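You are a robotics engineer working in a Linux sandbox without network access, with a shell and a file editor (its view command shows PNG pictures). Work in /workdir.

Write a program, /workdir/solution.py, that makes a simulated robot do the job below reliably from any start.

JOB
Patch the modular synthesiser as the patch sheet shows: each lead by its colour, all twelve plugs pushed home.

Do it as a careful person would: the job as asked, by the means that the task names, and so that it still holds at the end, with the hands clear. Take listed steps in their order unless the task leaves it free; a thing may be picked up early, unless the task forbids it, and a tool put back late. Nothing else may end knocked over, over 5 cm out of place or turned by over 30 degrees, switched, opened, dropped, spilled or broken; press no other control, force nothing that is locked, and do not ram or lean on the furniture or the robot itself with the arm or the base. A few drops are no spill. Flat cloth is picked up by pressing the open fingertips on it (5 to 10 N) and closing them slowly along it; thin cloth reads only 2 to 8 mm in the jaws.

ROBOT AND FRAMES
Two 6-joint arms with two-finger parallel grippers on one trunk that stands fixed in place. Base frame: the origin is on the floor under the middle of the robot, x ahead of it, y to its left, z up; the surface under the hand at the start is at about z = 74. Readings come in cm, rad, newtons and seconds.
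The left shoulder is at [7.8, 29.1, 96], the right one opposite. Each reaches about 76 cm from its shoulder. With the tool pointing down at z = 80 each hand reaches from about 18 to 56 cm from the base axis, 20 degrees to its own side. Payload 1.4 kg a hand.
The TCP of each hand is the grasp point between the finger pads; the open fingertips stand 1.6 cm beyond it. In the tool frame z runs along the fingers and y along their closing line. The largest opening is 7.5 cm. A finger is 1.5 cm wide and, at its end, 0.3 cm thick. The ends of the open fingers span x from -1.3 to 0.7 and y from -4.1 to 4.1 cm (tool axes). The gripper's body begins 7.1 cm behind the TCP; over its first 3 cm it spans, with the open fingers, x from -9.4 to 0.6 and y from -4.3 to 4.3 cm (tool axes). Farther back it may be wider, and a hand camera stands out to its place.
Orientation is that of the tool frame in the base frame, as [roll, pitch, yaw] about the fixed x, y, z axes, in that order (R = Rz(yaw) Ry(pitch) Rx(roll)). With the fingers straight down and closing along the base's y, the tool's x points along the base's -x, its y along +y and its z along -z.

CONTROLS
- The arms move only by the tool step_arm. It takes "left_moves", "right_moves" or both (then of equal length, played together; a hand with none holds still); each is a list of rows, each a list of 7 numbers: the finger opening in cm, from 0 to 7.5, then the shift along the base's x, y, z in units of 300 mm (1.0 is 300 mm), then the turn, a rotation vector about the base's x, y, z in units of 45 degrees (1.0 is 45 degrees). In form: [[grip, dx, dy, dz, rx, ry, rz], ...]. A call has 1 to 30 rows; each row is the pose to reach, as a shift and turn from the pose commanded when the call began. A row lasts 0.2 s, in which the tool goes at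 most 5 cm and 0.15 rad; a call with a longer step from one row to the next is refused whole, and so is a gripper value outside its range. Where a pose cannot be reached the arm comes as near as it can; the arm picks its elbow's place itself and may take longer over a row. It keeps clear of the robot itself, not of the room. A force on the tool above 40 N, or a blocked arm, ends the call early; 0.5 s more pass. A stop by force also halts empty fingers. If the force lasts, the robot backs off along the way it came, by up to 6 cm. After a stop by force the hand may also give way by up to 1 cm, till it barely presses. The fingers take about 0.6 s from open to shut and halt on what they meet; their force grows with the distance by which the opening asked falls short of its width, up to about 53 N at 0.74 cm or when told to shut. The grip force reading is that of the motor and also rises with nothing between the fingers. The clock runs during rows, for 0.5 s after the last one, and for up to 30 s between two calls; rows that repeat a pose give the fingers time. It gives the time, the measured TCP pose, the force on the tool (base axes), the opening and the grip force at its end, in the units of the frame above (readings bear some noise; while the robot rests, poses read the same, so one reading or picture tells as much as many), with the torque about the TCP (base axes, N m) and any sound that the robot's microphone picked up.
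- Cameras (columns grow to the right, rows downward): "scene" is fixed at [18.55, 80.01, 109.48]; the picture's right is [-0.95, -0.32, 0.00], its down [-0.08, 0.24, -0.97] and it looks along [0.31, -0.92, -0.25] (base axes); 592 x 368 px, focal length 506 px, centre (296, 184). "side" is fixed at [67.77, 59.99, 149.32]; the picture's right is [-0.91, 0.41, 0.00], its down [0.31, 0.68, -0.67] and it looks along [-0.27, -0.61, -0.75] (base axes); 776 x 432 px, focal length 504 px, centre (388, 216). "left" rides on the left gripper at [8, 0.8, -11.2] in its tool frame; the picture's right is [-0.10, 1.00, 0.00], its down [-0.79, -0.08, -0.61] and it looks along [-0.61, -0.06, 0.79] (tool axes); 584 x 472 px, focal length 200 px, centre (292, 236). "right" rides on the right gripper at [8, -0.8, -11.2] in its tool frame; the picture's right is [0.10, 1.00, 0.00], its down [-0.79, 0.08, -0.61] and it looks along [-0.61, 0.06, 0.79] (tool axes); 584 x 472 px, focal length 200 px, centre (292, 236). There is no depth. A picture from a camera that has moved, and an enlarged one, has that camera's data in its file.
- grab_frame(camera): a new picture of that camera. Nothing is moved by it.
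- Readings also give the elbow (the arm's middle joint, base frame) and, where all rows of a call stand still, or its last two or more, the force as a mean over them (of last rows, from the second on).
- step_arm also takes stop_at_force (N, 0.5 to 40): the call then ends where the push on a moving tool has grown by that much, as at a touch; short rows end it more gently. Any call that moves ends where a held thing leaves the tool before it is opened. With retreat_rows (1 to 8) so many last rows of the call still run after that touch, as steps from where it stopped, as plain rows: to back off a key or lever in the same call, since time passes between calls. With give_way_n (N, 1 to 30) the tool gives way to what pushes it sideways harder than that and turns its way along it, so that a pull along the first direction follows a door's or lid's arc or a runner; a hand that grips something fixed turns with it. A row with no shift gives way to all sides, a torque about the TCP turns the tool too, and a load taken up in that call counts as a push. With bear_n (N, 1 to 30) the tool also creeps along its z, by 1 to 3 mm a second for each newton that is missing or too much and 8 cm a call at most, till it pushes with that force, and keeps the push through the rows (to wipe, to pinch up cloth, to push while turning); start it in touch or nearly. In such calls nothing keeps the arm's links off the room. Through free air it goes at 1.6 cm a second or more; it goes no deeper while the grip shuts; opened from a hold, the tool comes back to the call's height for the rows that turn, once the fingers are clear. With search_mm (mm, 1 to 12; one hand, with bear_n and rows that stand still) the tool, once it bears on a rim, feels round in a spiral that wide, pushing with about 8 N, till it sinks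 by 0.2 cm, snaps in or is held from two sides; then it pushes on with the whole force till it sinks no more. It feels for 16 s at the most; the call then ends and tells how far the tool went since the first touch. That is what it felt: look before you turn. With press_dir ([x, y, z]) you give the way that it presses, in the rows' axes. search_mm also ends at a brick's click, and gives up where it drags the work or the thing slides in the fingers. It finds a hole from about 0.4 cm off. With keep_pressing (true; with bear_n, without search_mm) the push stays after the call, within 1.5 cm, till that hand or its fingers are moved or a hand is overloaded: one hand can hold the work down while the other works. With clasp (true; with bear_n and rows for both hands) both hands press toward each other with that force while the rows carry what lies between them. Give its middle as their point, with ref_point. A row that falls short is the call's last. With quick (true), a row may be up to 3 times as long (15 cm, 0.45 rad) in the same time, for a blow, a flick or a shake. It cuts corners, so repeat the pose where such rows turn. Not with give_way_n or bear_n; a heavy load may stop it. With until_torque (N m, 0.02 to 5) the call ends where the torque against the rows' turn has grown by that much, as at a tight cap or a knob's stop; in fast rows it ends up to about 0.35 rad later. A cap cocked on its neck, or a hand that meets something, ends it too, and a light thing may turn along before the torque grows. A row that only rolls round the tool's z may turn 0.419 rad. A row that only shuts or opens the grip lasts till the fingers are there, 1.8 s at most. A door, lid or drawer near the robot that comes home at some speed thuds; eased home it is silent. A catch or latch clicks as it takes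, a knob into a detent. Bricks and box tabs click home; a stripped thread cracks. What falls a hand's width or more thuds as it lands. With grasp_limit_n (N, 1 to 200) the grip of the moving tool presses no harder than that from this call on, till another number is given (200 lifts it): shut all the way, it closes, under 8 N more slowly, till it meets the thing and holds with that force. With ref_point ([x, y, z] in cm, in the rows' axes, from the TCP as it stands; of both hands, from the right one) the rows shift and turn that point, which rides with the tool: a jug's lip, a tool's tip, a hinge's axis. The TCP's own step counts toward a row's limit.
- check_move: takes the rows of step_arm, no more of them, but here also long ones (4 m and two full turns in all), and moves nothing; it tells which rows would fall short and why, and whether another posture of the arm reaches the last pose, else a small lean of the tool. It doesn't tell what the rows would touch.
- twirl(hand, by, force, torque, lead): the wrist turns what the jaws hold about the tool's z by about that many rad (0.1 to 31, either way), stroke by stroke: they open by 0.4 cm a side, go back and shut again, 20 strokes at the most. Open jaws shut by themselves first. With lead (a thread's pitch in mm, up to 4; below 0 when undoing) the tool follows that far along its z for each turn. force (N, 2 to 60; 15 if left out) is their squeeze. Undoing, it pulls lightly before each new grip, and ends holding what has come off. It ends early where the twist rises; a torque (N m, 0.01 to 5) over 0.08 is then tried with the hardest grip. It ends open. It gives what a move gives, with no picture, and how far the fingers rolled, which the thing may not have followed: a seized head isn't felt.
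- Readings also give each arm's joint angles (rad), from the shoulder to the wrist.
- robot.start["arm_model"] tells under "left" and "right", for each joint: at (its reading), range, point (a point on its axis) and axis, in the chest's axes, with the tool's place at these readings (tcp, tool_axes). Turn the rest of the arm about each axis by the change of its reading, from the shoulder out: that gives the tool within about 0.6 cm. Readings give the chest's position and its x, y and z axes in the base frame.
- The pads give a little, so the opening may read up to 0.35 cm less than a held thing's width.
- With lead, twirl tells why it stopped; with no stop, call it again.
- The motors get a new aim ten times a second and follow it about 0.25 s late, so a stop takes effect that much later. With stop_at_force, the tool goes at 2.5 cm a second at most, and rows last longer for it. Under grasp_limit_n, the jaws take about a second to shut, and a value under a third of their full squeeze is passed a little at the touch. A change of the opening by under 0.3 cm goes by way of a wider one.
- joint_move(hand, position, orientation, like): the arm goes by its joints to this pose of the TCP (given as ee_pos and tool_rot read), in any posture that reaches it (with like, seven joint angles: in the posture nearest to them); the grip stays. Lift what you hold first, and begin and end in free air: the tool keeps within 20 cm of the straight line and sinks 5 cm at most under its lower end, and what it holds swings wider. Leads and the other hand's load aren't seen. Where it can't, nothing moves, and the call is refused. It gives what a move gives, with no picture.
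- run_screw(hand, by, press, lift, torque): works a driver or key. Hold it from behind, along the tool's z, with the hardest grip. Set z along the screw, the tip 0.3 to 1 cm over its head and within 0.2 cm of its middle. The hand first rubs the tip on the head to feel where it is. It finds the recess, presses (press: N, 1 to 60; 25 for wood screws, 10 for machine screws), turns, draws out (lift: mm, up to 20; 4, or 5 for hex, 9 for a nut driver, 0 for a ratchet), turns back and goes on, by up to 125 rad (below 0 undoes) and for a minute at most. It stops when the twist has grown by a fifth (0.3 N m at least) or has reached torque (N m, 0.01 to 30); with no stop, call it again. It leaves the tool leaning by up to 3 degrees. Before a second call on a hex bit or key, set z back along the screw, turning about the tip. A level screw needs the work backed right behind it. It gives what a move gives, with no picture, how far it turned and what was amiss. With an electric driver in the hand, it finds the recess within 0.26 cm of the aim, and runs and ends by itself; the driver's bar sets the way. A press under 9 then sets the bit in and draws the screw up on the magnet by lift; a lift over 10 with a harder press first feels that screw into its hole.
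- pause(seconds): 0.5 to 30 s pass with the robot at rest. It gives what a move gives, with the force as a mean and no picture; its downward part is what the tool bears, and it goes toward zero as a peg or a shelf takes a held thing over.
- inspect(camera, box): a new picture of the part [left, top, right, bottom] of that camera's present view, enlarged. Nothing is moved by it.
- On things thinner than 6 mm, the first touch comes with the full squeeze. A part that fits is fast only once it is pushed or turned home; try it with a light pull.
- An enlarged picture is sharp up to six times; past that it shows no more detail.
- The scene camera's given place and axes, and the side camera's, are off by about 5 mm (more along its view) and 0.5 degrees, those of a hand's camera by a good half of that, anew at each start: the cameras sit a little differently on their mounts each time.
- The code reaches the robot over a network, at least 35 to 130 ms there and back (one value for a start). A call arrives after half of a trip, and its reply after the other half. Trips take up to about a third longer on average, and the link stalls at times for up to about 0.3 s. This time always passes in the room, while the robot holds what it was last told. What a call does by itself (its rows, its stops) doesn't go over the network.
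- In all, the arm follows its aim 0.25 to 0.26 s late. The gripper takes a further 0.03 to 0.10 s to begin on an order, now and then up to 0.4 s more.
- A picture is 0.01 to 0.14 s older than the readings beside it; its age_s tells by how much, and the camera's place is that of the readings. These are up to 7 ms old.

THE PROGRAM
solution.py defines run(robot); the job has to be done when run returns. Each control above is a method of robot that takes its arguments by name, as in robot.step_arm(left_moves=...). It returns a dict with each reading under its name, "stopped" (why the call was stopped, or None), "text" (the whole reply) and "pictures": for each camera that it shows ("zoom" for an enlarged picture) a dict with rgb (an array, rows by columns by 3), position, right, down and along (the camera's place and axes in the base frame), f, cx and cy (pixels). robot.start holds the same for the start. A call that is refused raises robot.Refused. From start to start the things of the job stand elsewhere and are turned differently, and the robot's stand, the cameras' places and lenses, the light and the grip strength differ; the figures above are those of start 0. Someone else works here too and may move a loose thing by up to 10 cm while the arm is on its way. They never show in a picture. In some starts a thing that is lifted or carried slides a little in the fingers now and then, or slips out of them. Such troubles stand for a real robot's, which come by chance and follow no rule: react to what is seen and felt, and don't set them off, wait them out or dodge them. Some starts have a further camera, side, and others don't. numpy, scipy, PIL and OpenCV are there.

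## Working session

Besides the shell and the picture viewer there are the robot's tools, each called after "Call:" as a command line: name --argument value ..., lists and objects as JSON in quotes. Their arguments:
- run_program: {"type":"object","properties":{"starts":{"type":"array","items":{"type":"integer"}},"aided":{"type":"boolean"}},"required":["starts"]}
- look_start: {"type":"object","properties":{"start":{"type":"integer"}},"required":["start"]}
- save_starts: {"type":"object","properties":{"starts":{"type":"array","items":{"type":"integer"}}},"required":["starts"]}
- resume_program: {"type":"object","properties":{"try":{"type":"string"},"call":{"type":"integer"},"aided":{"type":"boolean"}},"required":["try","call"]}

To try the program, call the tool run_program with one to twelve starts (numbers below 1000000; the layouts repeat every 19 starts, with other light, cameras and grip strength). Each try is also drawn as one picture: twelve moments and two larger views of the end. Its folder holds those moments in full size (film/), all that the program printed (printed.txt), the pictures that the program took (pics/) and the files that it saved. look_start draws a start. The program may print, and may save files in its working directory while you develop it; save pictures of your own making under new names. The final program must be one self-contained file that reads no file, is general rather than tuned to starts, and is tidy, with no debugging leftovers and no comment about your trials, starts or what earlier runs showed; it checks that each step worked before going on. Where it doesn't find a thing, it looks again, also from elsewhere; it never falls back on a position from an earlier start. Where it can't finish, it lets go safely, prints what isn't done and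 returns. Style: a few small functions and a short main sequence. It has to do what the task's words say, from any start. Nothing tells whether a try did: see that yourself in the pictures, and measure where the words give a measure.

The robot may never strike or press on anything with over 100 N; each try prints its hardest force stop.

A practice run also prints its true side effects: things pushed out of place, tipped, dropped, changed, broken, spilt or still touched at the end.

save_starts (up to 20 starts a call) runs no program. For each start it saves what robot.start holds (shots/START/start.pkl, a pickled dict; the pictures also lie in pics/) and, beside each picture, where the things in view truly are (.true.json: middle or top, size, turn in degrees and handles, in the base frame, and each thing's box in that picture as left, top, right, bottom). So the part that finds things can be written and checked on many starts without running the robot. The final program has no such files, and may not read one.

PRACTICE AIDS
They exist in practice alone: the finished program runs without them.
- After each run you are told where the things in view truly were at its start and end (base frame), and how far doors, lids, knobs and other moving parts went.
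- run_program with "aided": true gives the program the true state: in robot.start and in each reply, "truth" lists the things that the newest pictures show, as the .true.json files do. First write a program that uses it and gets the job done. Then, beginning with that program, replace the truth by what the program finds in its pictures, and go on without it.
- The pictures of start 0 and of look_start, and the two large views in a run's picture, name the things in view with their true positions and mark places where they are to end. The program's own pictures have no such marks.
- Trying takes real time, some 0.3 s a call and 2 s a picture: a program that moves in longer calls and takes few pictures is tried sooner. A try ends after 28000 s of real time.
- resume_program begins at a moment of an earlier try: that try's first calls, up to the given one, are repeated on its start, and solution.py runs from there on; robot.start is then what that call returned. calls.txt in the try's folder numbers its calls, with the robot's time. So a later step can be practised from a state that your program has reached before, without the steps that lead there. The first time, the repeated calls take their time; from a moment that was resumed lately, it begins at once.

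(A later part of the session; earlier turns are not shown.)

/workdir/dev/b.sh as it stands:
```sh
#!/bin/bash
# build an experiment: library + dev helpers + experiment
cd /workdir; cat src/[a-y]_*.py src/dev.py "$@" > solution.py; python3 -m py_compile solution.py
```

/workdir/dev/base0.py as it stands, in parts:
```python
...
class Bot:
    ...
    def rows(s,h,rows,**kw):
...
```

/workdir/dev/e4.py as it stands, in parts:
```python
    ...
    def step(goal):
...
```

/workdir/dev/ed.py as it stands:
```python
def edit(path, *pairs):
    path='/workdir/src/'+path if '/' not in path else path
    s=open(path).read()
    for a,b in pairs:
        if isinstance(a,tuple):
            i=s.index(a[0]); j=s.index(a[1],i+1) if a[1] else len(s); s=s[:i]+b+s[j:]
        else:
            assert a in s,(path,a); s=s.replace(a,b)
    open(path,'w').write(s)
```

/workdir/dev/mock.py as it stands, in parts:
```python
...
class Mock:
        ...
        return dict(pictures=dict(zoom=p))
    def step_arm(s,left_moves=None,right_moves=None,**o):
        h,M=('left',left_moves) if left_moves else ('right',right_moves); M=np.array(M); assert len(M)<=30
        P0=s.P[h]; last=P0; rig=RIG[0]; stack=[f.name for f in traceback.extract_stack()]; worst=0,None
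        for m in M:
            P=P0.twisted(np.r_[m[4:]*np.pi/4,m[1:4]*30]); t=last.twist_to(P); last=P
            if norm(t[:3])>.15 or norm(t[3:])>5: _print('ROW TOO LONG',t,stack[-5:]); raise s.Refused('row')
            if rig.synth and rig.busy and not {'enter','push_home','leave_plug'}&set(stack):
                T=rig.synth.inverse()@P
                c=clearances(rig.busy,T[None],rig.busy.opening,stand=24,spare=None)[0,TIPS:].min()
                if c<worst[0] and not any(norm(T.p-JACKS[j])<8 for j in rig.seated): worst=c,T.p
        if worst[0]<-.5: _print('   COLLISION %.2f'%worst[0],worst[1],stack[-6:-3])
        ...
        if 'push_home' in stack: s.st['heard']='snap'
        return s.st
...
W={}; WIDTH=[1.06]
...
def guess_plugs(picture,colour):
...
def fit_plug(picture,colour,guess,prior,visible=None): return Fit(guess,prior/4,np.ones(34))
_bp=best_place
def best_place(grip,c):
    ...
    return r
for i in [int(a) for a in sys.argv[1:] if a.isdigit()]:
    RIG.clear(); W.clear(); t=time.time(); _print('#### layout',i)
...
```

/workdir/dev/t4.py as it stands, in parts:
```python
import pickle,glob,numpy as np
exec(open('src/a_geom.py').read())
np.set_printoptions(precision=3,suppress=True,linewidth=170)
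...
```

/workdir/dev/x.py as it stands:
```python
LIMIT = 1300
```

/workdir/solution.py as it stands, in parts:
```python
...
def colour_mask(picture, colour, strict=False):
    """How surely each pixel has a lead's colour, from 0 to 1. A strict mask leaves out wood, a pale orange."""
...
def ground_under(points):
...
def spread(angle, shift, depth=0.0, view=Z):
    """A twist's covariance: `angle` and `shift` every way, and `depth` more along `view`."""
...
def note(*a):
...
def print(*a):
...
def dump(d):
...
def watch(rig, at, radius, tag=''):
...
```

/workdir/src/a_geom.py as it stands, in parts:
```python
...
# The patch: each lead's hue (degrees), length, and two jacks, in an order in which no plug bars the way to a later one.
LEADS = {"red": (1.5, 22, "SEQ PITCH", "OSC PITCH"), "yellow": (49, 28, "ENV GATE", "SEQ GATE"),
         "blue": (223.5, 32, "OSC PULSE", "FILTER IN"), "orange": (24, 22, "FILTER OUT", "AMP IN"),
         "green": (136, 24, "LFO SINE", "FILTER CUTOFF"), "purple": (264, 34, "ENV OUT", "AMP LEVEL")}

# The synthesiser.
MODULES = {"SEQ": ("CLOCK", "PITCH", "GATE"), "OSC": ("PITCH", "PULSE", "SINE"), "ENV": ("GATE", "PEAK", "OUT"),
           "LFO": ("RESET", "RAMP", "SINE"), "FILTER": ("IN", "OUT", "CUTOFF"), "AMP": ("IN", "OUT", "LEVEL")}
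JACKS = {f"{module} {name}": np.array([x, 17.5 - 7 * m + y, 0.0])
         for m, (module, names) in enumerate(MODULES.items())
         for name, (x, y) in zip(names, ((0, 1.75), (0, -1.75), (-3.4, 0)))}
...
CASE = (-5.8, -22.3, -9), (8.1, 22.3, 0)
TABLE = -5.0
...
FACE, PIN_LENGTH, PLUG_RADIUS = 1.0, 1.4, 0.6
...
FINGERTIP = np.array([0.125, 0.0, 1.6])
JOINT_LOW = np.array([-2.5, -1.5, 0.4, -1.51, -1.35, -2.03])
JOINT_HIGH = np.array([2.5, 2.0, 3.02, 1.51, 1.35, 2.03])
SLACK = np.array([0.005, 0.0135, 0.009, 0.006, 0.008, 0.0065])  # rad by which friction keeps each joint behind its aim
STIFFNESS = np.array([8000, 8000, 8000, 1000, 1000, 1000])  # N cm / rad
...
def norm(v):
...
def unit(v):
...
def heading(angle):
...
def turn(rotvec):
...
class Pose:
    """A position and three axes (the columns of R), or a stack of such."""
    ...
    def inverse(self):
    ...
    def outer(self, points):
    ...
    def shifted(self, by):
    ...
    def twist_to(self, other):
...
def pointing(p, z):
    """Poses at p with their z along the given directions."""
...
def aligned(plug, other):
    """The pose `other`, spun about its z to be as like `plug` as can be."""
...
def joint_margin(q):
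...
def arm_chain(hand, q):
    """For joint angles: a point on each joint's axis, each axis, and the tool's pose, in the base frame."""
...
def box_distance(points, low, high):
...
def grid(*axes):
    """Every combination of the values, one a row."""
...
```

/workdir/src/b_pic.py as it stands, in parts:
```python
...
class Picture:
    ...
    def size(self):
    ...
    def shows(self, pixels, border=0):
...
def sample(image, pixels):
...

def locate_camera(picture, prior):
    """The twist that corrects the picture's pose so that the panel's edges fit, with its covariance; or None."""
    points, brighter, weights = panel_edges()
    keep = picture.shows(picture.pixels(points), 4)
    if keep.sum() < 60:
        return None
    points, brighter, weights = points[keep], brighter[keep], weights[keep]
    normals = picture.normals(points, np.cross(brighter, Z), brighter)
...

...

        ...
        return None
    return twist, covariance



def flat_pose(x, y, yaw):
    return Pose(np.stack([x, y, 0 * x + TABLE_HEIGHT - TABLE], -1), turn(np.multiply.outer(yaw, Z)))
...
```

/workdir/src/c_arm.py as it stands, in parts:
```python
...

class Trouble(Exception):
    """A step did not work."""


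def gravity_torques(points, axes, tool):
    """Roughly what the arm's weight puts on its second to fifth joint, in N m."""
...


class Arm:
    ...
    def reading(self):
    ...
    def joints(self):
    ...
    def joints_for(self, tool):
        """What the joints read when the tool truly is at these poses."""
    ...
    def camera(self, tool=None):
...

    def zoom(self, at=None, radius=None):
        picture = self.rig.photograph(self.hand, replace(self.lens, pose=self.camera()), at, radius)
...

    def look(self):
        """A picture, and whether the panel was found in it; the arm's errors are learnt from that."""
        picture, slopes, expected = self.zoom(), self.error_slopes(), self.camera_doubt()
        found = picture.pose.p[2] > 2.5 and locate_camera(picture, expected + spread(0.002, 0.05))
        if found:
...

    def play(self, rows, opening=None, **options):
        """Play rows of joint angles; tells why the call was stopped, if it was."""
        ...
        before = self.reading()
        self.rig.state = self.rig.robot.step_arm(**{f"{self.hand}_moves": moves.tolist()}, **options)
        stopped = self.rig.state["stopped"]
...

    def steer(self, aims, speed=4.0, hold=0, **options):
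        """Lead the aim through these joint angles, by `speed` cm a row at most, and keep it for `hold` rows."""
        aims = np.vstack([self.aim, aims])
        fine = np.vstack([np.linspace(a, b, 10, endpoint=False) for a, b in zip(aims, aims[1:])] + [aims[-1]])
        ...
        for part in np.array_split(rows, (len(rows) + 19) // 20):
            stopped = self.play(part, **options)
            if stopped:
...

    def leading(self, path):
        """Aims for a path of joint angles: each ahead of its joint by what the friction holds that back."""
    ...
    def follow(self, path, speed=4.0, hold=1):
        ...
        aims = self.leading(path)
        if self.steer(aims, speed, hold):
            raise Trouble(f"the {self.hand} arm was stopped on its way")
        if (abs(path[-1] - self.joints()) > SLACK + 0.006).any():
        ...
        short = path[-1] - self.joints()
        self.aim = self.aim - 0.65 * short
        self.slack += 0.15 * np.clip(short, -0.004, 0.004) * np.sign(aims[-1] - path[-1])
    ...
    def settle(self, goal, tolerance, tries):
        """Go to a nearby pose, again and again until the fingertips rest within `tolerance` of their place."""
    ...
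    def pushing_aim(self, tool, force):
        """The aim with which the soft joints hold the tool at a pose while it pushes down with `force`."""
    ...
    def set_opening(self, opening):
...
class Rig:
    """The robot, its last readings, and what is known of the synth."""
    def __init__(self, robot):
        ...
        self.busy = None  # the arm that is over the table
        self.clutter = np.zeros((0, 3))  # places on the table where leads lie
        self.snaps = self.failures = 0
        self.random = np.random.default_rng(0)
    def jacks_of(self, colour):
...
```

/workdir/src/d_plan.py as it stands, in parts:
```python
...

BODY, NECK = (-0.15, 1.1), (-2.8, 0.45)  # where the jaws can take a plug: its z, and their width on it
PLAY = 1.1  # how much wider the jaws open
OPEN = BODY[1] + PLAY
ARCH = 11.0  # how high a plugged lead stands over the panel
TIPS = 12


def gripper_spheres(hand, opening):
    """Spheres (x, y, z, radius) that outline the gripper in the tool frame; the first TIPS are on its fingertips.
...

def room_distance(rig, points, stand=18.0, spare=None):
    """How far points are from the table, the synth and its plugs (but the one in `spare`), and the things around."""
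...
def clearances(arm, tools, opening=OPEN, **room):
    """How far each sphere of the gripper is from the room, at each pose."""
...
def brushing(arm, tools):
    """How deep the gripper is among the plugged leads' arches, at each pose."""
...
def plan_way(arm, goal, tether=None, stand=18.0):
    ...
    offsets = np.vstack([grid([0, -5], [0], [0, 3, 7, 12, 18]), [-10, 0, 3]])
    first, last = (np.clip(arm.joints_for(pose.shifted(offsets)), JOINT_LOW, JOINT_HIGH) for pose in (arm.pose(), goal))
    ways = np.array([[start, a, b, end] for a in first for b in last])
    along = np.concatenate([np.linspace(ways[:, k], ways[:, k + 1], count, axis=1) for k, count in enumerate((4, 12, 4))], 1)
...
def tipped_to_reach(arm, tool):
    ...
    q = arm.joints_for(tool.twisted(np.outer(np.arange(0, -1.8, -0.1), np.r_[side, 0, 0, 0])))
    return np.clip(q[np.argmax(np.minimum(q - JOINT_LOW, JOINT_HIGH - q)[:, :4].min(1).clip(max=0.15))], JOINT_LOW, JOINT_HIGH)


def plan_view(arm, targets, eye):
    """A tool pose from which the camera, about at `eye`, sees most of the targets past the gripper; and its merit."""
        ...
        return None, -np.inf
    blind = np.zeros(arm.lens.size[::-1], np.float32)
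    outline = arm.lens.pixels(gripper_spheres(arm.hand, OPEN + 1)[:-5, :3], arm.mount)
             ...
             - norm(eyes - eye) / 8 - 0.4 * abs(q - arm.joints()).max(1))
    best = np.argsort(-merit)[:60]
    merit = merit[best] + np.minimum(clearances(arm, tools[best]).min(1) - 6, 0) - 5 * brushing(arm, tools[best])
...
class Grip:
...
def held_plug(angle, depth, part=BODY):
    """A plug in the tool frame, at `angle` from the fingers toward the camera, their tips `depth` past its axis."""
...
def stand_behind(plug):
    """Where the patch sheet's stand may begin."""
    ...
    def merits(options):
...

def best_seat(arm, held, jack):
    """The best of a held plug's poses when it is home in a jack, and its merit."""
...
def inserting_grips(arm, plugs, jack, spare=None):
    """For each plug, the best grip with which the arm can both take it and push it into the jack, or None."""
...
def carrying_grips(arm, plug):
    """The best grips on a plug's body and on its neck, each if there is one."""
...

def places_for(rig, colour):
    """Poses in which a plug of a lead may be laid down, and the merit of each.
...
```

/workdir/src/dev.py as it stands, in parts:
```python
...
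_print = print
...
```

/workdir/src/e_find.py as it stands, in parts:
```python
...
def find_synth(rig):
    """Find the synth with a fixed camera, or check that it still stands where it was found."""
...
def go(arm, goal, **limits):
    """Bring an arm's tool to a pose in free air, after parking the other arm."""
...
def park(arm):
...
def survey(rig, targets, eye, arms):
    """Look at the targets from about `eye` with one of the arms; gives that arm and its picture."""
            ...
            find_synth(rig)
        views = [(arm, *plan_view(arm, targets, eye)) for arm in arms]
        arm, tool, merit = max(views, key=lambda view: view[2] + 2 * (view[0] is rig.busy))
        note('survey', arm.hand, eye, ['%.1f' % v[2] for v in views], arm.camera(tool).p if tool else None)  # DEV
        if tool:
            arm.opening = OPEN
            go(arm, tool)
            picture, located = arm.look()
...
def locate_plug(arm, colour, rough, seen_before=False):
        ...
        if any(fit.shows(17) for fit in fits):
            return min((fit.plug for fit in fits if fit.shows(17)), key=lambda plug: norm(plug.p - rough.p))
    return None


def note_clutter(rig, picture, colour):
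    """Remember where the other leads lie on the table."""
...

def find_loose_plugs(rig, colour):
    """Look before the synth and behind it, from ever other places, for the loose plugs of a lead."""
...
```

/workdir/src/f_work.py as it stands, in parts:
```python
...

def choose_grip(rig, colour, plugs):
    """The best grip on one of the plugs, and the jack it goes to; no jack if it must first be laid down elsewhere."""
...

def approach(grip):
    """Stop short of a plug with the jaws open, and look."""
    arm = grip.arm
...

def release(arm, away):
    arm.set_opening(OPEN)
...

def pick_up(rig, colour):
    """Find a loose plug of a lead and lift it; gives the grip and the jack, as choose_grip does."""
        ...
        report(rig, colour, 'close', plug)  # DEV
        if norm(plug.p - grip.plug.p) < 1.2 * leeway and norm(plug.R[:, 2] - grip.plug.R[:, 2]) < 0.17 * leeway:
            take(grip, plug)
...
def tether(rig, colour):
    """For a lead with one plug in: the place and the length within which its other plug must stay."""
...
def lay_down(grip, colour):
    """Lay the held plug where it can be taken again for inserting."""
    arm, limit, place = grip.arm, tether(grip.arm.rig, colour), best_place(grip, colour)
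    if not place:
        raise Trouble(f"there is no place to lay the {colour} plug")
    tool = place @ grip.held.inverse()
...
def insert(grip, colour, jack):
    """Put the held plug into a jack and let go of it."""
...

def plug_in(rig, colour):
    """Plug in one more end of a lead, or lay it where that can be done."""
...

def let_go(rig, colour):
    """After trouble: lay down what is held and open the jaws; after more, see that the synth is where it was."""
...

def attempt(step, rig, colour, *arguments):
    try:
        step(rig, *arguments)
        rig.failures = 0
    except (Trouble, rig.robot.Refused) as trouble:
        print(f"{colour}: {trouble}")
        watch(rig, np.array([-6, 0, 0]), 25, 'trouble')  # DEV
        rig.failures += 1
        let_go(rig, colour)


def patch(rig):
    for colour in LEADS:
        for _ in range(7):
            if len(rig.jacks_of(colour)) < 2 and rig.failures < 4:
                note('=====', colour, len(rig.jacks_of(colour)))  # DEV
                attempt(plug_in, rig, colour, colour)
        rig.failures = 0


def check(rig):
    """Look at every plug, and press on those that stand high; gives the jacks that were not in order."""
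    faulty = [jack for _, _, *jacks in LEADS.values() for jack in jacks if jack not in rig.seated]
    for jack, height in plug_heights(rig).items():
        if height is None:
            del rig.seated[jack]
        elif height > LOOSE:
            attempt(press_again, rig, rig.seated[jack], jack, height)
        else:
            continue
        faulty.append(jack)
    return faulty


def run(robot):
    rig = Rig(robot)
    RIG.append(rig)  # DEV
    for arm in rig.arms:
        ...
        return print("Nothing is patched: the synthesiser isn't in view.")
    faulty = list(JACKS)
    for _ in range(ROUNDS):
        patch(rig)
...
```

```bash
cd /workdir && cp -r src old/src_016 && grep -n "options" src/c_arm.py | head; cat > /tmp/e1.py <<'EOF'
exec(open('/workdir/dev/ed.py').read())
# ---- order, via limits
edit('a_geom.py',
 (('LEADS = {', '\n# The synthesiser.'), '''LEADS = {"orange": (24, 22, "FILTER OUT", "AMP IN"), "red": (1.5, 22, "SEQ PITCH", "OSC PITCH"),
         "yellow": (49, 28, "ENV GATE", "SEQ GATE"), "blue": (223.5, 32, "OSC PULSE", "FILTER IN"),
         "green": (136, 24, "LFO SINE", "FILTER CUTOFF"), "purple": (264, 34, "ENV OUT", "AMP LEVEL")}
'''),
 ('SLACK = np.array', 'EASY_LOW, EASY_HIGH = JOINT_LOW + [0, 0, 0.15, 0.11, 0, 0], JOINT_HIGH - [0, 0, 0, 0.11, 0, 0]  # for passing through\nSLACK = np.array'))
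# ---- H
edit('b_pic.py',
 ('def locate_camera(picture, prior):', 'def locate_camera(picture, prior, blind=None):'),
 ('''    keep = picture.shows(picture.pixels(points), 4)
''', '''    keep = picture.shows(picture.pixels(points), 4)
    if blind is not None:
        keep &= sample(blind, picture.pixels(points)) == 0
'''),
 ('    return twist, covariance\n\n\n\n', '    return twist, covariance\n\n\n'))
# ---- A
src = open('/workdir/src/d_plan.py').read()
spheres = src[src.index('def gripper_spheres'):src.index('def room_distance')]
consts = src[src.index('BODY, NECK'):src.index('def gripper_spheres')]
edit('d_plan.py', (spheres, ''), (consts, 'ARCH = 11.0  # how high a plugged lead stands over the panel\n\n\n'))
consts = consts.replace('ARCH = 11.0  # how high a plugged lead stands over the panel\n', '')
edit('c_arm.py',
 ('class Trouble(Exception):', consts + 'class Trouble(Exception):'),
 ('def gravity_torques(', spheres + 'def gravity_torques('),
 ('''    def zoom(self''', '''    def blind(self):
        """The part of the camera's picture that the gripper hides."""
        spheres, mask = gripper_spheres(self.hand, self.opening)[:-5, :3], np.zeros(self.lens.size[::-1], np.float32)
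        for part in (spheres[:, 1] > 0, spheres[:, 1] < 0, spheres[:, 2] < -7):
            outline = np.int32(self.lens.pixels(spheres[part], self.mount))
            cv2.fillConvexPoly(mask, cv2.convexHull(np.vstack([outline, outline + np.int32([0, 30])])), 1)
        return mask

    def zoom(self'''),
 ('locate_camera(picture, expected + spread(0.002, 0.05))', 'locate_camera(picture, expected + spread(0.002, 0.05), self.blind())'),
 ('def play(self, rows, opening=None, **options):', 'def play(self, rows, opening=None):'),
 ('moves.tolist()}, **options)', 'moves.tolist()})'),
 (('    def steer(', '        aims = np.vstack([self.aim, aims])'), '''    def halt(self):
        """Make the present pose the commanded one."""
        state, self.aim = self.rig.state, self.joints()
        position, orientation, like = (list(state[f"{self.hand}_{name}"]) for name in ("ee_pos", "tool_rot", "joint angles"))
        with suppress(self.rig.robot.Refused):
            self.rig.state = self.rig.robot.joint_move(hand=self.hand, position=position, orientation=orientation, like=like)
            note('HALTED', 1e3 * (self.aim - self.joints()), self.rig.state['clock'] - state['clock'], self.rig.state['stopped'])  # DEV

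    def behind(self, q):
        """How far the tool is from where it would be at these joint angles; a rad counts as 10 cm."""
        twist = arm_chain(self.hand, q)[2].twist_to(self.reading())
        return norm(twist[3:]) + 10 * norm(twist[:3])

    def steer(self, aims, speed=4.0, hold=0, leash=np.inf):
        """Lead the aim through these joint angles, by `speed` cm a row at most, and keep it for `hold` rows.

        Tells whether the arm came along, without a stop and within `leash` of its aim.
        """
'''),
 (('            stopped = self.play(part, **options)', '    def leading('), '''            if self.play(part):
                return False
            if self.behind(self.aim) > leash:
                note('ASTRAY %.1f' % self.behind(self.aim), self.aim, self.joints())  # DEV
                self.halt()
                return False
        return True

'''),
 ('''        if self.steer(aims, speed, hold):
            raise Trouble(f"the {self.hand} arm was stopped on its way")''', '''        if not self.steer(aims, speed, hold, leash=4.6):
            raise Trouble(f"the {self.hand} arm was held up on its way")'''),
 ('self.aim = self.aim - 0.65 * short', 'self.aim = self.aim - short / max(1.5, self.behind(path[-1]) / 1.1)'),
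 ('''        self.clutter = np.zeros((0, 3))  # places on the table where leads lie
''', '''        self.lying = dict.fromkeys(LEADS, np.zeros((0, 3)))  # colour: where that lead was seen before the synth
'''))
# ---- B, D, F, G
edit('d_plan.py',
 ('''    first, last = (np.clip(arm.joints_for(pose.shifted(offsets)), JOINT_LOW, JOINT_HIGH) for pose in (arm.pose(), goal))
''', '''    first, last = (np.clip(arm.joints_for(pose.shifted(offsets)), np.minimum(EASY_LOW, q), np.maximum(EASY_HIGH, q))
                   for pose, q in ((arm.pose(), start), (goal, end)))
'''),
 ('''    return np.clip(q[np.argmax(np.minimum(q - JOINT_LOW, JOINT_HIGH - q)[:, :4].min(1).clip(max=0.15))], JOINT_LOW, JOINT_HIGH)
''', '''    margin = np.minimum(q - EASY_LOW, EASY_HIGH - q)[:, :4].min(1)
    return np.clip(q[np.argmax(np.minimum(margin, 0.03))], EASY_LOW, EASY_HIGH)


def share_in_view(arm, tools, points):
    """How many of the points the camera shows from each tool pose, past the gripper and the case, from 0 to 1."""
    cameras = arm.camera(tools)
    pixels = arm.lens.pixels(points, cameras)
    sight = points + np.array([0.05, 0.1, 0.2, 0.35])[:, None, None, None] * (cameras.p[:, None] - points)
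    unhidden = (sample(arm.blind(), pixels) == 0) & (box_distance(sight, *CASE) > 0).all(0)
    return (arm.lens.shows(pixels, 25) & unhidden).mean(1)
'''),
 (('    blind = np.zeros(arm.lens', '    best = np.argsort(-merit)[:60]'), '''    panel = np.minimum(share_in_view(arm, tools, np.array(list(JACKS.values())) + 0.1 * Z), 0.5)
    merit = 10 * share_in_view(arm, tools, targets) + 4 * panel - norm(eyes - eye) / 8 - 0.4 * abs(q - arm.joints()).max(1)
'''),
 ('''def best_seat(''', '''def close_view(grip):
    """A tool pose a little short of a grip, from which the camera shows the whole plug."""
    arm, side = grip.arm, unit(np.cross(Z, grip.plug.R[:, 2]))
    shifts = grid([5, 3.5, 2.5], [0, 2, 4], [0, -1.5, -3], [0, -1.5, 1.5])
    tools = grip.tool.shifted(shifts @ np.stack([grip.back, Z, *grip.tool.R.T[:2]]))
    outline = grip.plug.p + grid([-2.2, -1.2, -0.2, 0.6, 1.3], [-0.5, 0.5]) @ np.stack([grip.plug.R[:, 2], side])
    gaps = clearances(arm, tools, grip.opening, stand=stand_behind(grip.plug)).min(1)
    merit = (6 * share_in_view(arm, tools, outline) - 0.25 * norm(shifts - shifts[0]) + 3 * np.minimum(gaps, 1.5)
             + 20 * np.minimum(joint_margin(arm.joints_for(tools)), 0.01))
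    note('closeview', shifts[np.argmax(merit)], share_in_view(arm, tools, outline)[[0, np.argmax(merit)]], gaps[[0, np.argmax(merit)]])  # DEV
    return tools[np.argmax(merit)]


def best_seat('''),
 (('def places_for(', None), '''def gap_to_leads(rig, points, colours, most):
    """How far points are from where the loose leads of these colours lie, but `most` at most."""
    lying = np.vstack([np.zeros((0, 3))] + [rig.lying[colour] for colour in colours if not rig.jacks_of(colour)])
    return norm(points[..., None, :2] - lying[:, :2]).min(-1, initial=most)


def elbow_room(rig, plugs, colour):
    """How far plugs of a lead lie from the other leads, as far as it matters to the jaws."""
    others = [other for other in LEADS if other != colour]
    return gap_to_leads(rig, plugs.outer(np.outer([-1, 0.7], Z)), others, 2.2).min(-1)


def ease(arm, tools):
    """The merit of tool poses: within reach, and clear of the room and the plugged leads."""
    margin, gap = joint_margin(arm.joints_for(tools)), clearances(arm, tools)[:, TIPS:].min(1)
    return (np.interp(margin, (-0.11, -0.1, 0, 0.2), (-40, -2.5, 0, 0.8)) + 6 * np.minimum(gap - 0.5, 0)
            - 2 * brushing(arm, tools))


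def places_by_jack(jack, length):
    """Places and headings for a lead's second plug, drawn out straight from the jack of its first, and their merits."""
    reach, yaw = grid(length - np.array([7.5, 9, 11]), np.radians(np.arange(90, 271, 5))).T
    places = JACKS[jack] + reach[:, None] * heading(yaw)
    x = places[:, 0]
    return places, heading(yaw), 0.3 * (reach - length + 7.5) - 3 * np.maximum(-18 - x, 0) - 20 * (abs(x + 6.3) < 2)


def places_in_lane(rig, colour):
    """The same for a loose lead. It is to lie along the synth's front, inside those that are plugged in before it."""
    (_, length, *jacks), rank = LEADS[colour], list(LEADS).index(colour)
    x, y, yaw = grid(np.arange(-18, -9), np.arange(-23, 24, 2), np.radians([-98, -90, -82, 82, 90, 98])).T
    places = np.stack([x, y, 0 * x], 1)
    cables = places[:, None] - np.linspace(0, length + 8, 7)[:, None] * heading(yaw)[:, None]
    aside = cables[..., 1].mean(1) - np.mean([JACKS[jack][1] for jack in jacks])
    merit = (gap_to_leads(rig, cables, list(LEADS)[:rank], 2).mean(1) - 0.1 * abs(aside) - 0.1 * abs(x + 16 - rank)
             - 0.5 * abs(cables[:, -1, 0] + 16 - rank) - np.maximum(abs(cables[:, -1, 1]) - 23, 0))
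    return places, heading(yaw), merit - 2


def best_place(grip, colour):
    """Where to lay a held plug, clear of other leads, so that it can be taken again for inserting; and the merit."""
    arm, rig = grip.arm, grip.arm.rig
    jacks = rig.jacks_of(colour)
    places, pins, merit = places_by_jack(jacks[0], LEADS[colour][1]) if jacks else places_in_lane(rig, colour)
    places[:, 2] = ground_under(places) + PLUG_RADIUS
    plugs = Pose(places, np.stack([Z + 0 * pins, np.cross(pins, Z), pins], -1))
    laid = plugs @ Pose(0 * Z, turn(np.pi * Z * (grip.held.R[0, 2] < 0)))
    merit += 1.3 * elbow_room(rig, plugs, colour) - np.maximum(abs(places[:, 1]) - 23, 0)
    some = np.argsort(40 * (joint_margin(arm.joints_for(laid @ grip.held.inverse())) < -0.1) - merit)[:200]
    again = plugs[some] @ held_plug(np.radians(58), 0.5).inverse()
    merit = (merit[some] + ease(arm, laid[some] @ grip.held.inverse())
             + np.max([ease(other, again) - (other is not arm) for other in rig.arms], 0))
    note('place', plugs.p[some[np.argmax(merit)]], pins[some[np.argmax(merit)]], '%.1f' % merit.max())  # DEV
    return laid[some[np.argmax(merit)]], merit.max()
'''))
edit('e_find.py',
 ('''            return min((fit.plug for fit in fits if fit.shows(17)), key=lambda plug: norm(plug.p - rough.p))
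''', '''            plug = min((fit.plug for fit in fits if fit.shows(17)), key=lambda plug: norm(plug.p - rough.p))
            to_eye = picture.pose.p - plug.p
            return plug.shifted(max(TABLE + PLUG_RADIUS - plug.p[2], 0) * to_eye / max(to_eye[2], 5))
'''),
 (('def note_clutter(', 'def find_loose_plugs'), '''def note_leads(rig, picture):
    """Remember where the leads lie on the table before the synth."""
    for colour in LEADS:
        rays = picture.rays(np.argwhere(colour_mask(picture, colour, strict=True) > 0.5)[:, ::-1] + 0.5)
        points = picture.pose.p + rays * (TABLE + 0.3 - picture.pose.p[2]) / np.minimum(rays[:, 2:], -1e-3)
        points = points[box_distance(points, (-23, -26, -9), (-6.3, 26, 0)) < 0]
        rig.lying[colour] = np.unique(np.round(points / 0.7), axis=0) * 0.7
    note('lying', {c: len(p) for c, p in rig.lying.items()}); dump(dict(kind='lying', lying=dict(rig.lying), clock=rig.state['clock']))  # DEV


'''),
 ('note_clutter(rig, picture, colour)', 'note_leads(rig, picture)'),
 ('''        views = [(arm, *plan_view(arm, targets, eye)) for arm in arms]
''', '''        for arm in arms:
            arm.opening = OPEN
        views = [(arm, *plan_view(arm, targets, eye)) for arm in arms]
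'''),
 ('''            arm.opening = OPEN
            go(arm, tool)''', '''            go(arm, tool)'''))
edit('f_work.py',
 (('def choose_grip(', 'def release('), '''def choose_grip(rig, colour, plugs, jacks):
    """The best grip on one of the plugs, and which of the jacks it goes to; none if it is first laid down elsewhere."""
    def worth(grip, jack=None):
        if jack:
            detour = norm(grip.plug.p - JACKS[jack]) - min(norm(plug.p - JACKS[jack]) for plug in plugs)
            crossed = grip.plug.R[1, 2] * (JACKS[jack][1] - np.mean([JACKS[other][1] for other in jacks])) < 0
            cost = 0.12 * detour + 1.5 * crossed
        else:
            cost = 2.1 - 0.3 * min(best_place(grip, colour)[1], 1)
        return (grip.merit - cost + 1.2 * (grip.arm is rig.busy) + 1.5 * min(elbow_room(rig, grip.plug, colour) - 1.4, 0)
                + rig.random.normal(0, 0.6 * rig.failures))

    choices = [(worth(grip, jack), grip, jack) for arm in rig.arms for jack in jacks
               for grip in inserting_grips(arm, plugs, jack) if grip]
    if max((merit for merit, _, _ in choices), default=0) < 3 or rig.failures > 1:
        choices += [(worth(grip), grip, None) for arm in rig.arms for plug in plugs for grip in carrying_grips(arm, plug)]
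    for merit, grip, jack in sorted(choices, key=lambda c: -c[0])[:3]: note('  choice %.1f' % merit, grip.text, jack, grip.plug.p)  # DEV
    if not choices:
        raise Trouble(f"the {colour} plug can't be gripped where it lies")
    return max(choices, key=lambda choice: choice[0])[1:]


def approach(grip):
    """Stop short of a plug with the jaws open, and look."""
    arm = grip.arm
    if not arm.looks:
        survey(arm.rig, np.array(list(JACKS.values())) + Z, np.array([-14, grip.plug.p[1] / 2, 24]), [arm])
    arm.opening = grip.opening
    go(arm, close_view(grip), stand=stand_behind(grip.plug))
    arm.look()


def take(grip, plug):
    """Close the jaws on a plug, whose pose may differ a little from the grip's. Tips that go low rest on the ground."""
    arm = grip.arm
    tool = aligned(grip.plug, plug) @ grip.plug.inverse() @ grip.tool
    tips = tool.outer(gripper_spheres(arm.hand, grip.opening)[:TIPS, :3])
    arm.settle(tool.shifted(1.5 * grip.back), 0.25, 3)
    if (tips[:, 2] - ground_under(tips)).min() < 0.15:
        way = arm.leading(arm.joints_for(tool.shifted(np.outer([1, 0.5, 0, 0, 0], grip.back))))
        arm.play(way + np.outer([0, 0, 0.3, 1, 1], arm.pushing_aim(tool, 3) - arm.joints_for(tool)))
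        note('settle', 'P', (tool.outer(FINGERTIP[None]) - arm.pose().outer(FINGERTIP[None]))[0], np.degrees(arm.pose().twist_to(tool)[:3]))  # DEV
    else:
        arm.settle(tool, 0.2, 2)
    width = arm.set_opening(0)
    note('width', width, (tool.outer(FINGERTIP[None]) - arm.pose().outer(FINGERTIP[None]))[0])  # DEV
    watch(arm.rig, plug.p, 7, 'took')  # DEV
    arm.grip = grip
    if abs(width - grip.width) > 0.27:
        release(arm, 4 * grip.back)
        raise Trouble("the jaws didn't close on the plug alone")


'''),
 (('def pick_up(', '        approach(grip)\n        plug = locate'), '''def pick_up(rig, colour, plugs, jacks):
    """Lift one of a lead's loose plugs; gives the grip and the jack, as choose_grip does."""
    for leeway in (1, 1.7, 2.4):
        grip, jack = choose_grip(rig, colour, plugs, jacks)
'''),
 ('norm(plug.p - grip.plug.p) < 1.2 * leeway', 'norm(plug.p - grip.plug.p) < 1 + 0.8 * leeway'),
 ('''    arm, limit, place = grip.arm, tether(grip.arm.rig, colour), best_place(grip, colour)
    if not place:
''', '''    arm, limit, (place, merit) = grip.arm, tether(grip.arm.rig, colour), best_place(grip, colour)
    if merit < -15:
'''),
 (('def plug_in(', 'def let_go('), '''def lies_behind(rig, colour, plugs):
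    return not rig.jacks_of(colour) and any(plug.p[0] > 2 for plug in plugs)


def fetch(rig, colour):
    """Bring a lead to the synth's front if it lies behind; tells whether it was there already."""
    plugs = find_loose_plugs(rig, colour)
    if lies_behind(rig, colour, plugs):
        lay_down(pick_up(rig, colour, plugs, [])[0], colour)
    return not lies_behind(rig, colour, plugs)


def plug_in(rig, colour):
    """Plug in one more end of a lead, or lay it where that can be done; tells whether both ends are in."""
    plugs = find_loose_plugs(rig, colour)
    free = [jack for jack in LEADS[colour][2:] if jack not in rig.seated]
    grip, jack = pick_up(rig, colour, plugs, [] if lies_behind(rig, colour, plugs) else free)
    if jack:
        insert(grip, colour, jack)
    else:
        lay_down(grip, colour)
    return len(rig.jacks_of(colour)) == 2


'''),
 (('def attempt(', 'def check('), '''def attempt(step, rig, colour, *arguments):
    """What a step gives, or None if it ran into trouble."""
    try:
        result = step(rig, *arguments)
        rig.failures = 0
        return result
    except (Trouble, rig.robot.Refused) as trouble:
        print(f"{colour}: {trouble}")
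        watch(rig, np.array([-6, 0, 0]), 25, 'trouble')  # DEV
        rig.failures += 1
        let_go(rig, colour)
        return None


def persist(step, rig, colour):
    """Repeat a step on a lead till it is done, but give up after four failures in a row."""
    for _ in range(8):
        note('=====', step.__name__, colour, len(rig.jacks_of(colour)))  # DEV
        if attempt(step, rig, colour, colour) or rig.failures > 3:
            break
    rig.failures = 0


def gather(rig):
    """Bring all leads to the front while no plugged lead stands in the way."""
    for colour in LEADS:
        if len(rig.lying[colour]) < 20:
            persist(fetch, rig, colour)


def patch(rig):
    for colour in LEADS:
        if len(rig.jacks_of(colour)) < 2:
            persist(plug_in, rig, colour)


'''),
 ('''    faulty = list(JACKS)
''', '''    gather(rig)
    faulty = list(JACKS)
'''))
EOF
python3 /tmp/e1.py && bash dev/b.sh dev/x.py && python3 dev/undef.py solution.py; sed -n 1,30p dev/t10.py
```

```text
103:    def play(self, rows, opening=None, **options):
109:        self.rig.state = self.rig.robot.step_arm(**{f"{self.hand}_moves": moves.tolist()}, **options)
121:    def steer(self, aims, speed=4.0, hold=0, **options):
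131:            stopped = self.play(part, **options)
undefined set() unused {'_', '__matmul__', '__init__', 'run', '__getitem__'}
exec(open('/workdir/dev/lib.py').read())
import time
S=pickle.load(open('dev/synths.pkl','rb'))
class Rb: pass
def mkrig(i):
    r=Rb(); r.start=start(i); rig=Rig(r); rig.synth=Pose(S[i][0],S[i][1])
    for a in rig.arms: a.errors[3]=.05
    return rig
def plugs(i,rig):
    st=rig.robot.start; T={}
    for cam in st['pictures']:
        for t in json.load(open(f'shots/{i}/pics/000_{cam}.true.json'))['things']:
            if 'plug' in t['name']: T[(t['name'][:-5],tuple(t['centre']))]=t['yaw']
    out={}
    for (n,c),yaw in T.items(): out.setdefault(n,[]).append(rig.synth.inner(np.array([c]))[0])
    for cam in st['pictures']:
        for t in json.load(open(f'shots/{i}/pics/000_{cam}.true.json'))['things']:
            if t['name'] in('orange patch lead','green patch lead'):
                a,b=rig.synth.inner(np.unique(np.array(t['corners']),axis=0)); out[t['name'].split()[0]]=[a+2.2*unit(a-b),b+2.2*unit(b-a)]
    return {n:[pointing(a,a-b) for a,b in (v,v[::-1])] for n,v in out.items() if len(v)==2}
def desc(g): return g.text if g else '-'
if __name__=='__main__':
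  for i in range(19):
    rig=mkrig(i); line=[]; t=time.time()
    for c,P in plugs(i,rig).items():
        if c not in sys.argv[1:]: continue
        G=[g for a in rig.arms for j in LEADS[c][2:] for g in inserting_grips(a,P,j)]
        g=max([g for g in G if g],key=lambda g:g.merit,default=None)
        s=c[0]+':'+desc(g)
        if not g:
```

```bash
cd /workdir && python3 - <<'EOF'
exec(open('/workdir/dev/ed.py').read())
edit('/workdir/dev/mock.py',
 (('_bp=best_place', 'for i in [int(a)'), '''_ld=lay_down
def lay_down(grip,c):
    r=best_place(grip,c)[0]; _ld(grip,c)
    W[c]=[r]+([] if RIG[0].jacks_of(c) else [pointing(r.p-(LEADS[c][1]+4.4)*r.R[:,2],-r.R[:,2])])
def note_leads(rig,picture):
    guess_plugs(picture,'red')
    for c in LEADS:
        P=np.linspace(W[c][0].p,W[c][-1].p,50); rig.lying[c]=P[P[:,0]<-6.3]
'''),
 ("    def step_arm(", "    def joint_move(s,**k): _print('JOINT MOVE'); return s.st\n    def step_arm("))
EOF
python3 dev/mock.py -v 0 2>&1 | grep -v "choice\|report\|found\|close \|in hand\|from side\|held phi\|lean\|CYCLE\|pushed\|HEARD" | cut -c1-170 | head -90
```

```text
#### layout 0
   6.6 SYNTH [53.9   7.54 79.  ] 0.4508220616766155
   6.6 ===== fetch orange 0
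   6.6 survey left [-16.   0.  26.] ['9.4', '9.3'] [-17.5    1.97  32.76]
  10.7 place [-16.  -23.   -4.4] [ 0. -1. -0.] -6.0
  10.7 place [-16.  -23.   -4.4] [ 0. -1. -0.] 3.9
  10.7 survey right [-14.    -9.11  24.  ] ['11.4'] [-13.94  -8.09  24.55]
  19.3 closeview [5. 2. 0. 0.] [1. 1.] [1.13 2.3 ]
   COLLISION -2.23 [  9.63 -16.79  -6.07] ['fetch', 'pick_up', 'take']
   COLLISION -1.42 [  9.63 -16.79  -6.07] ['pick_up', 'take', 'take']
  29.4 width 0.45 [1.44 0.67 2.22]
   COLLISION -0.77 [  9.73 -17.17  -4.4 ] ['pick_up', 'move', 'follow']
  30.9 place [-16.  -23.   -4.4] [ 0. -1. -0.] 3.9
  30.9 place [-16.  -23.   -4.4] [ 0. -1. -0.] 3.9
  44.6   lag [-1.   2.5  0.6 -0.8  0.8 -1. ] [-0.7, -1.0, 0.1]
  45.5   lag [-1.   2.5  0.6 -0.8  0.8 -1. ] [-0.7, -1.0, 0.1]
  49.4 ===== fetch orange 0
  49.4 survey right [-16.   0.  26.] ['9.9', '9.8'] [-17.99  -0.37  27.31]
  52.9 ===== fetch green 0
  52.9 survey right [-16.   0.  26.] ['9.6', '10.4'] [-16.94  -2.84  27.86]
  54.4 place [-12.    9.   -4.4] [0. 1. 0.] 4.2
  54.4 place [-12.    9.   -4.4] [0. 1. 0.] 4.2
  54.4 closeview [5. 0. 0. 0.] [1. 1.] [3.5 3.5]
   COLLISION -1.42 [14.12 15.04 -6.26] ['fetch', 'pick_up', 'take']
   COLLISION -1.35 [14.12 15.04 -6.26] ['pick_up', 'take', 'take']
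  70.7 width 1.1 [ 1.31 -0.34  2.29]
  72.2 place [-12.    9.   -4.4] [0. 1. 0.] 4.2
  72.2 place [-12.    9.   -4.4] [0. 1. 0.] 4.2
  90.4 ===== fetch green 0
  90.4 survey left [-16.   0.  26.] ['9.9', '10.0'] [-19.05   2.09  24.91]
  94.5 ===== plug_in orange 0
  94.5 survey left [-16.   0.  26.] ['10.0', '9.9'] [-18.38   4.13  27.28]
  96.2 closeview [5. 0. 0. 0.] [1. 1.] [4.88 4.88]
   COLLISION -0.76 [-16.3  -22.05  -4.92] ['plug_in', 'pick_up', 'take']
   COLLISION -0.74 [-16.3  -22.05  -4.92] ['pick_up', 'take', 'take']
 110.4 width 1.1 [-0.05 -0.29  0.89]
 125.7   lag [-1.7  4.2 -5.  13.6  1.8 -0.7] [-0.7, -1.0, 0.1]
 127.4   lag [ 0.1  3.1  4.  28.8  4.4 -0.1] [-0.7, -1.0, 0.1]
 129.3   lag [ 0.1  9.8  9.4 56.5  9.9 -0.1] [-0.7, -1.0, 0.1]
 131.0   lag [ 0.1  0.5  0.4  3.1  0.4 -0.1] [-0.7, -1.0, 0.1]
 133.6 SEATED AMP IN orange [  0.   -15.75   1.  ] [ 0.  0. -1.]
 133.6 ===== plug_in orange 1
 133.6 survey right [-16.   -9.8  26. ] ['10.5', '10.4'] [-17.71  -8.74  28.35]
 139.4 closeview [ 5.   0.  -1.5  0. ] [0.9 1. ] [4.37 3.5 ]
 149.7 width 1.1 [ 0.01 -0.    0.01]
 162.9   lag [-2.3  4.  -4.6 14.4  2.6 -0.2] [-0.7, -1.0, 0.1]
 164.6   lag [-0.1  3.1  4.2 31.3  4.8  0.1] [-0.7, -1.0, 0.1]
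 166.5   lag [-0.1 10.2  9.1 61.6 10.5  0.1] [-0.7, -1.0, 0.1]
 168.2   lag [-0.1  0.4  0.3  3.8  0.7  0.1] [-0.7, -1.0, 0.1]
 170.8 SEATED FILTER OUT orange [  0.   -12.25   1.  ] [ 0.  0. -1.]
 170.8 ===== plug_in red 0
 170.8 survey right [-16.   0.  26.] ['9.6', '9.1'] [-16.9    0.33  24.1 ]
 177.0 closeview [5. 0. 0. 0.] [1. 1.] [4.9 4.9]
 193.9 width 1.1 [-0.15  0.39  0.77]
 208.3   lag [ 2.2  2.  -3.7 13.8 -2.2  2. ] [-0.1, 0.3, 0.0]
 210.2   lag [-0.1  2.4  3.8 33.3 -1.5  0.5] [-0.1, 0.3, 0.0]
 212.1   lag [-0.1  9.2  9.  63.9 -3.4  0.5] [-0.1, 0.3, 0.0]
 213.8   lag [-0.1  0.4  0.2  4.1 -0.1  0.5] [-0.1, 0.3, 0.0]
 216.4 SEATED SEQ PITCH red [ 0.   15.75  1.  ] [ 0. -0. -1.]
 216.4 ===== plug_in red 1
 216.4 survey left [-16.    9.8  26. ] ['10.1', '9.8'] [-17.06  10.82  27.19]
 219.7 closeview [5.  0.  0.  1.5] [0.9 1. ] [3.69 3.92]
 227.7 width 1.1 [-0.01  0.   -0.04]
 240.7   lag [ 2.9  1.5 -2.9 15.2 -2.8  1.5] [-0.1, 0.3, 0.0]
 242.6   lag [ 0.   2.2  3.8 37.  -2.1 -0. ] [-0.1, 0.3, 0.0]
 244.5   lag [ 0.   9.6  8.2 70.3 -4.7 -0. ] [-0.1, 0.3, 0.0]
 246.2   lag [ 0.   0.2  0.1  5.5 -0.3 -0. ] [-0.1, 0.3, 0.0]
 248.8 SEATED OSC PITCH red [ 0.   12.25  1.  ] [ 0. -0. -1.]
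 248.8 ===== plug_in yellow 0
 248.8 survey left [-16.   0.  26.] ['9.4', '9.5'] [-18.99  -2.19  26.6 ]
 252.1 closeview [5. 0. 0. 0.] [1. 1.] [4.88 4.88]
   COLLISION -0.68 [-16.79   7.06  -4.88] ['plug_in', 'pick_up', 'take']
   COLLISION -0.66 [-16.79   7.06  -4.88] ['pick_up', 'take', 'take']
 260.3 width 1.1 [-0.05  0.31  0.87]
 275.6   lag [ 2.1  3.9 -3.5 13.8 -2.   1.9] [-0.1, 0.3, 0.0]
 277.3   lag [-0.1  1.9  3.6 33.9 -1.2  0.5] [-0.1, 0.3, 0.0]
 279.2   lag [-0.1  8.6  8.5 63.9 -2.8  0.5] [-0.1, 0.3, 0.0]
 280.9   lag [-0.1  0.3  0.2  4.1 -0.1  0.5] [-0.1, 0.3, 0.0]
 283.5 SEATED SEQ GATE yellow [-3.4 17.5  1. ] [ 0. -0. -1.]
 283.5 ===== plug_in yellow 1
 283.5 survey left [-16.     6.79  26.  ] ['9.8', '9.3'] [-16.27   7.3   26.76]
 287.0 closeview [5. 0. 0. 0.] [1. 1.] [3.4 3.4]
 293.0 width 1.1 [-0. -0.  0.]
 307.2   lag [ 3.5  1.8 -3.3 13.3 -3.4  2. ] [-0.1, 0.3, 0.0]
 309.1   lag [-0.   2.7  3.9 33.1 -3.5 -0.1] [-0.1, 0.3, 0.0]
 311.0   lag [-0.   9.7  8.8 64.1 -7.8 -0.1] [-0.1, 0.3, 0.0]
 312.7   lag [-0.   0.4  0.2  4.2 -0.3 -0.1] [-0.1, 0.3, 0.0]
 315.3 SEATED ENV GATE yellow [0.   5.25 1.  ] [ 0. -0. -1.]
 315.3 ===== plug_in blue 0
 315.3 survey left [-16.   0.  26.] ['9.3', '10.0'] [-14.8    2.33  28.45]
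```

```bash
cd /workdir && cat > dev/e11.py <<'EOF'
LIMIT = 420
def run(robot):
    rig = Rig(robot); RIG.append(rig)
    for arm in rig.arms: park(arm)
    find_synth(rig)
    gather(rig)
    print('gathered', {c: len(p) for c, p in rig.lying.items()})
EOF
bash dev/b.sh dev/e11.py && python3 dev/mock.py 10 2>&1 | tail -5
```

```text
   COLLISION -0.92 [-8.71  4.99 -4.76] ['plug_in', 'pick_up', 'take']
   COLLISION -0.62 [-12.8   17.66  -4.9 ] ['plug_in', 'pick_up', 'take']
   COLLISION -0.59 [-12.8   17.66  -4.9 ] ['pick_up', 'take', 'take']
538 All twelve plugs are home.
cpu 27 clock 538
```

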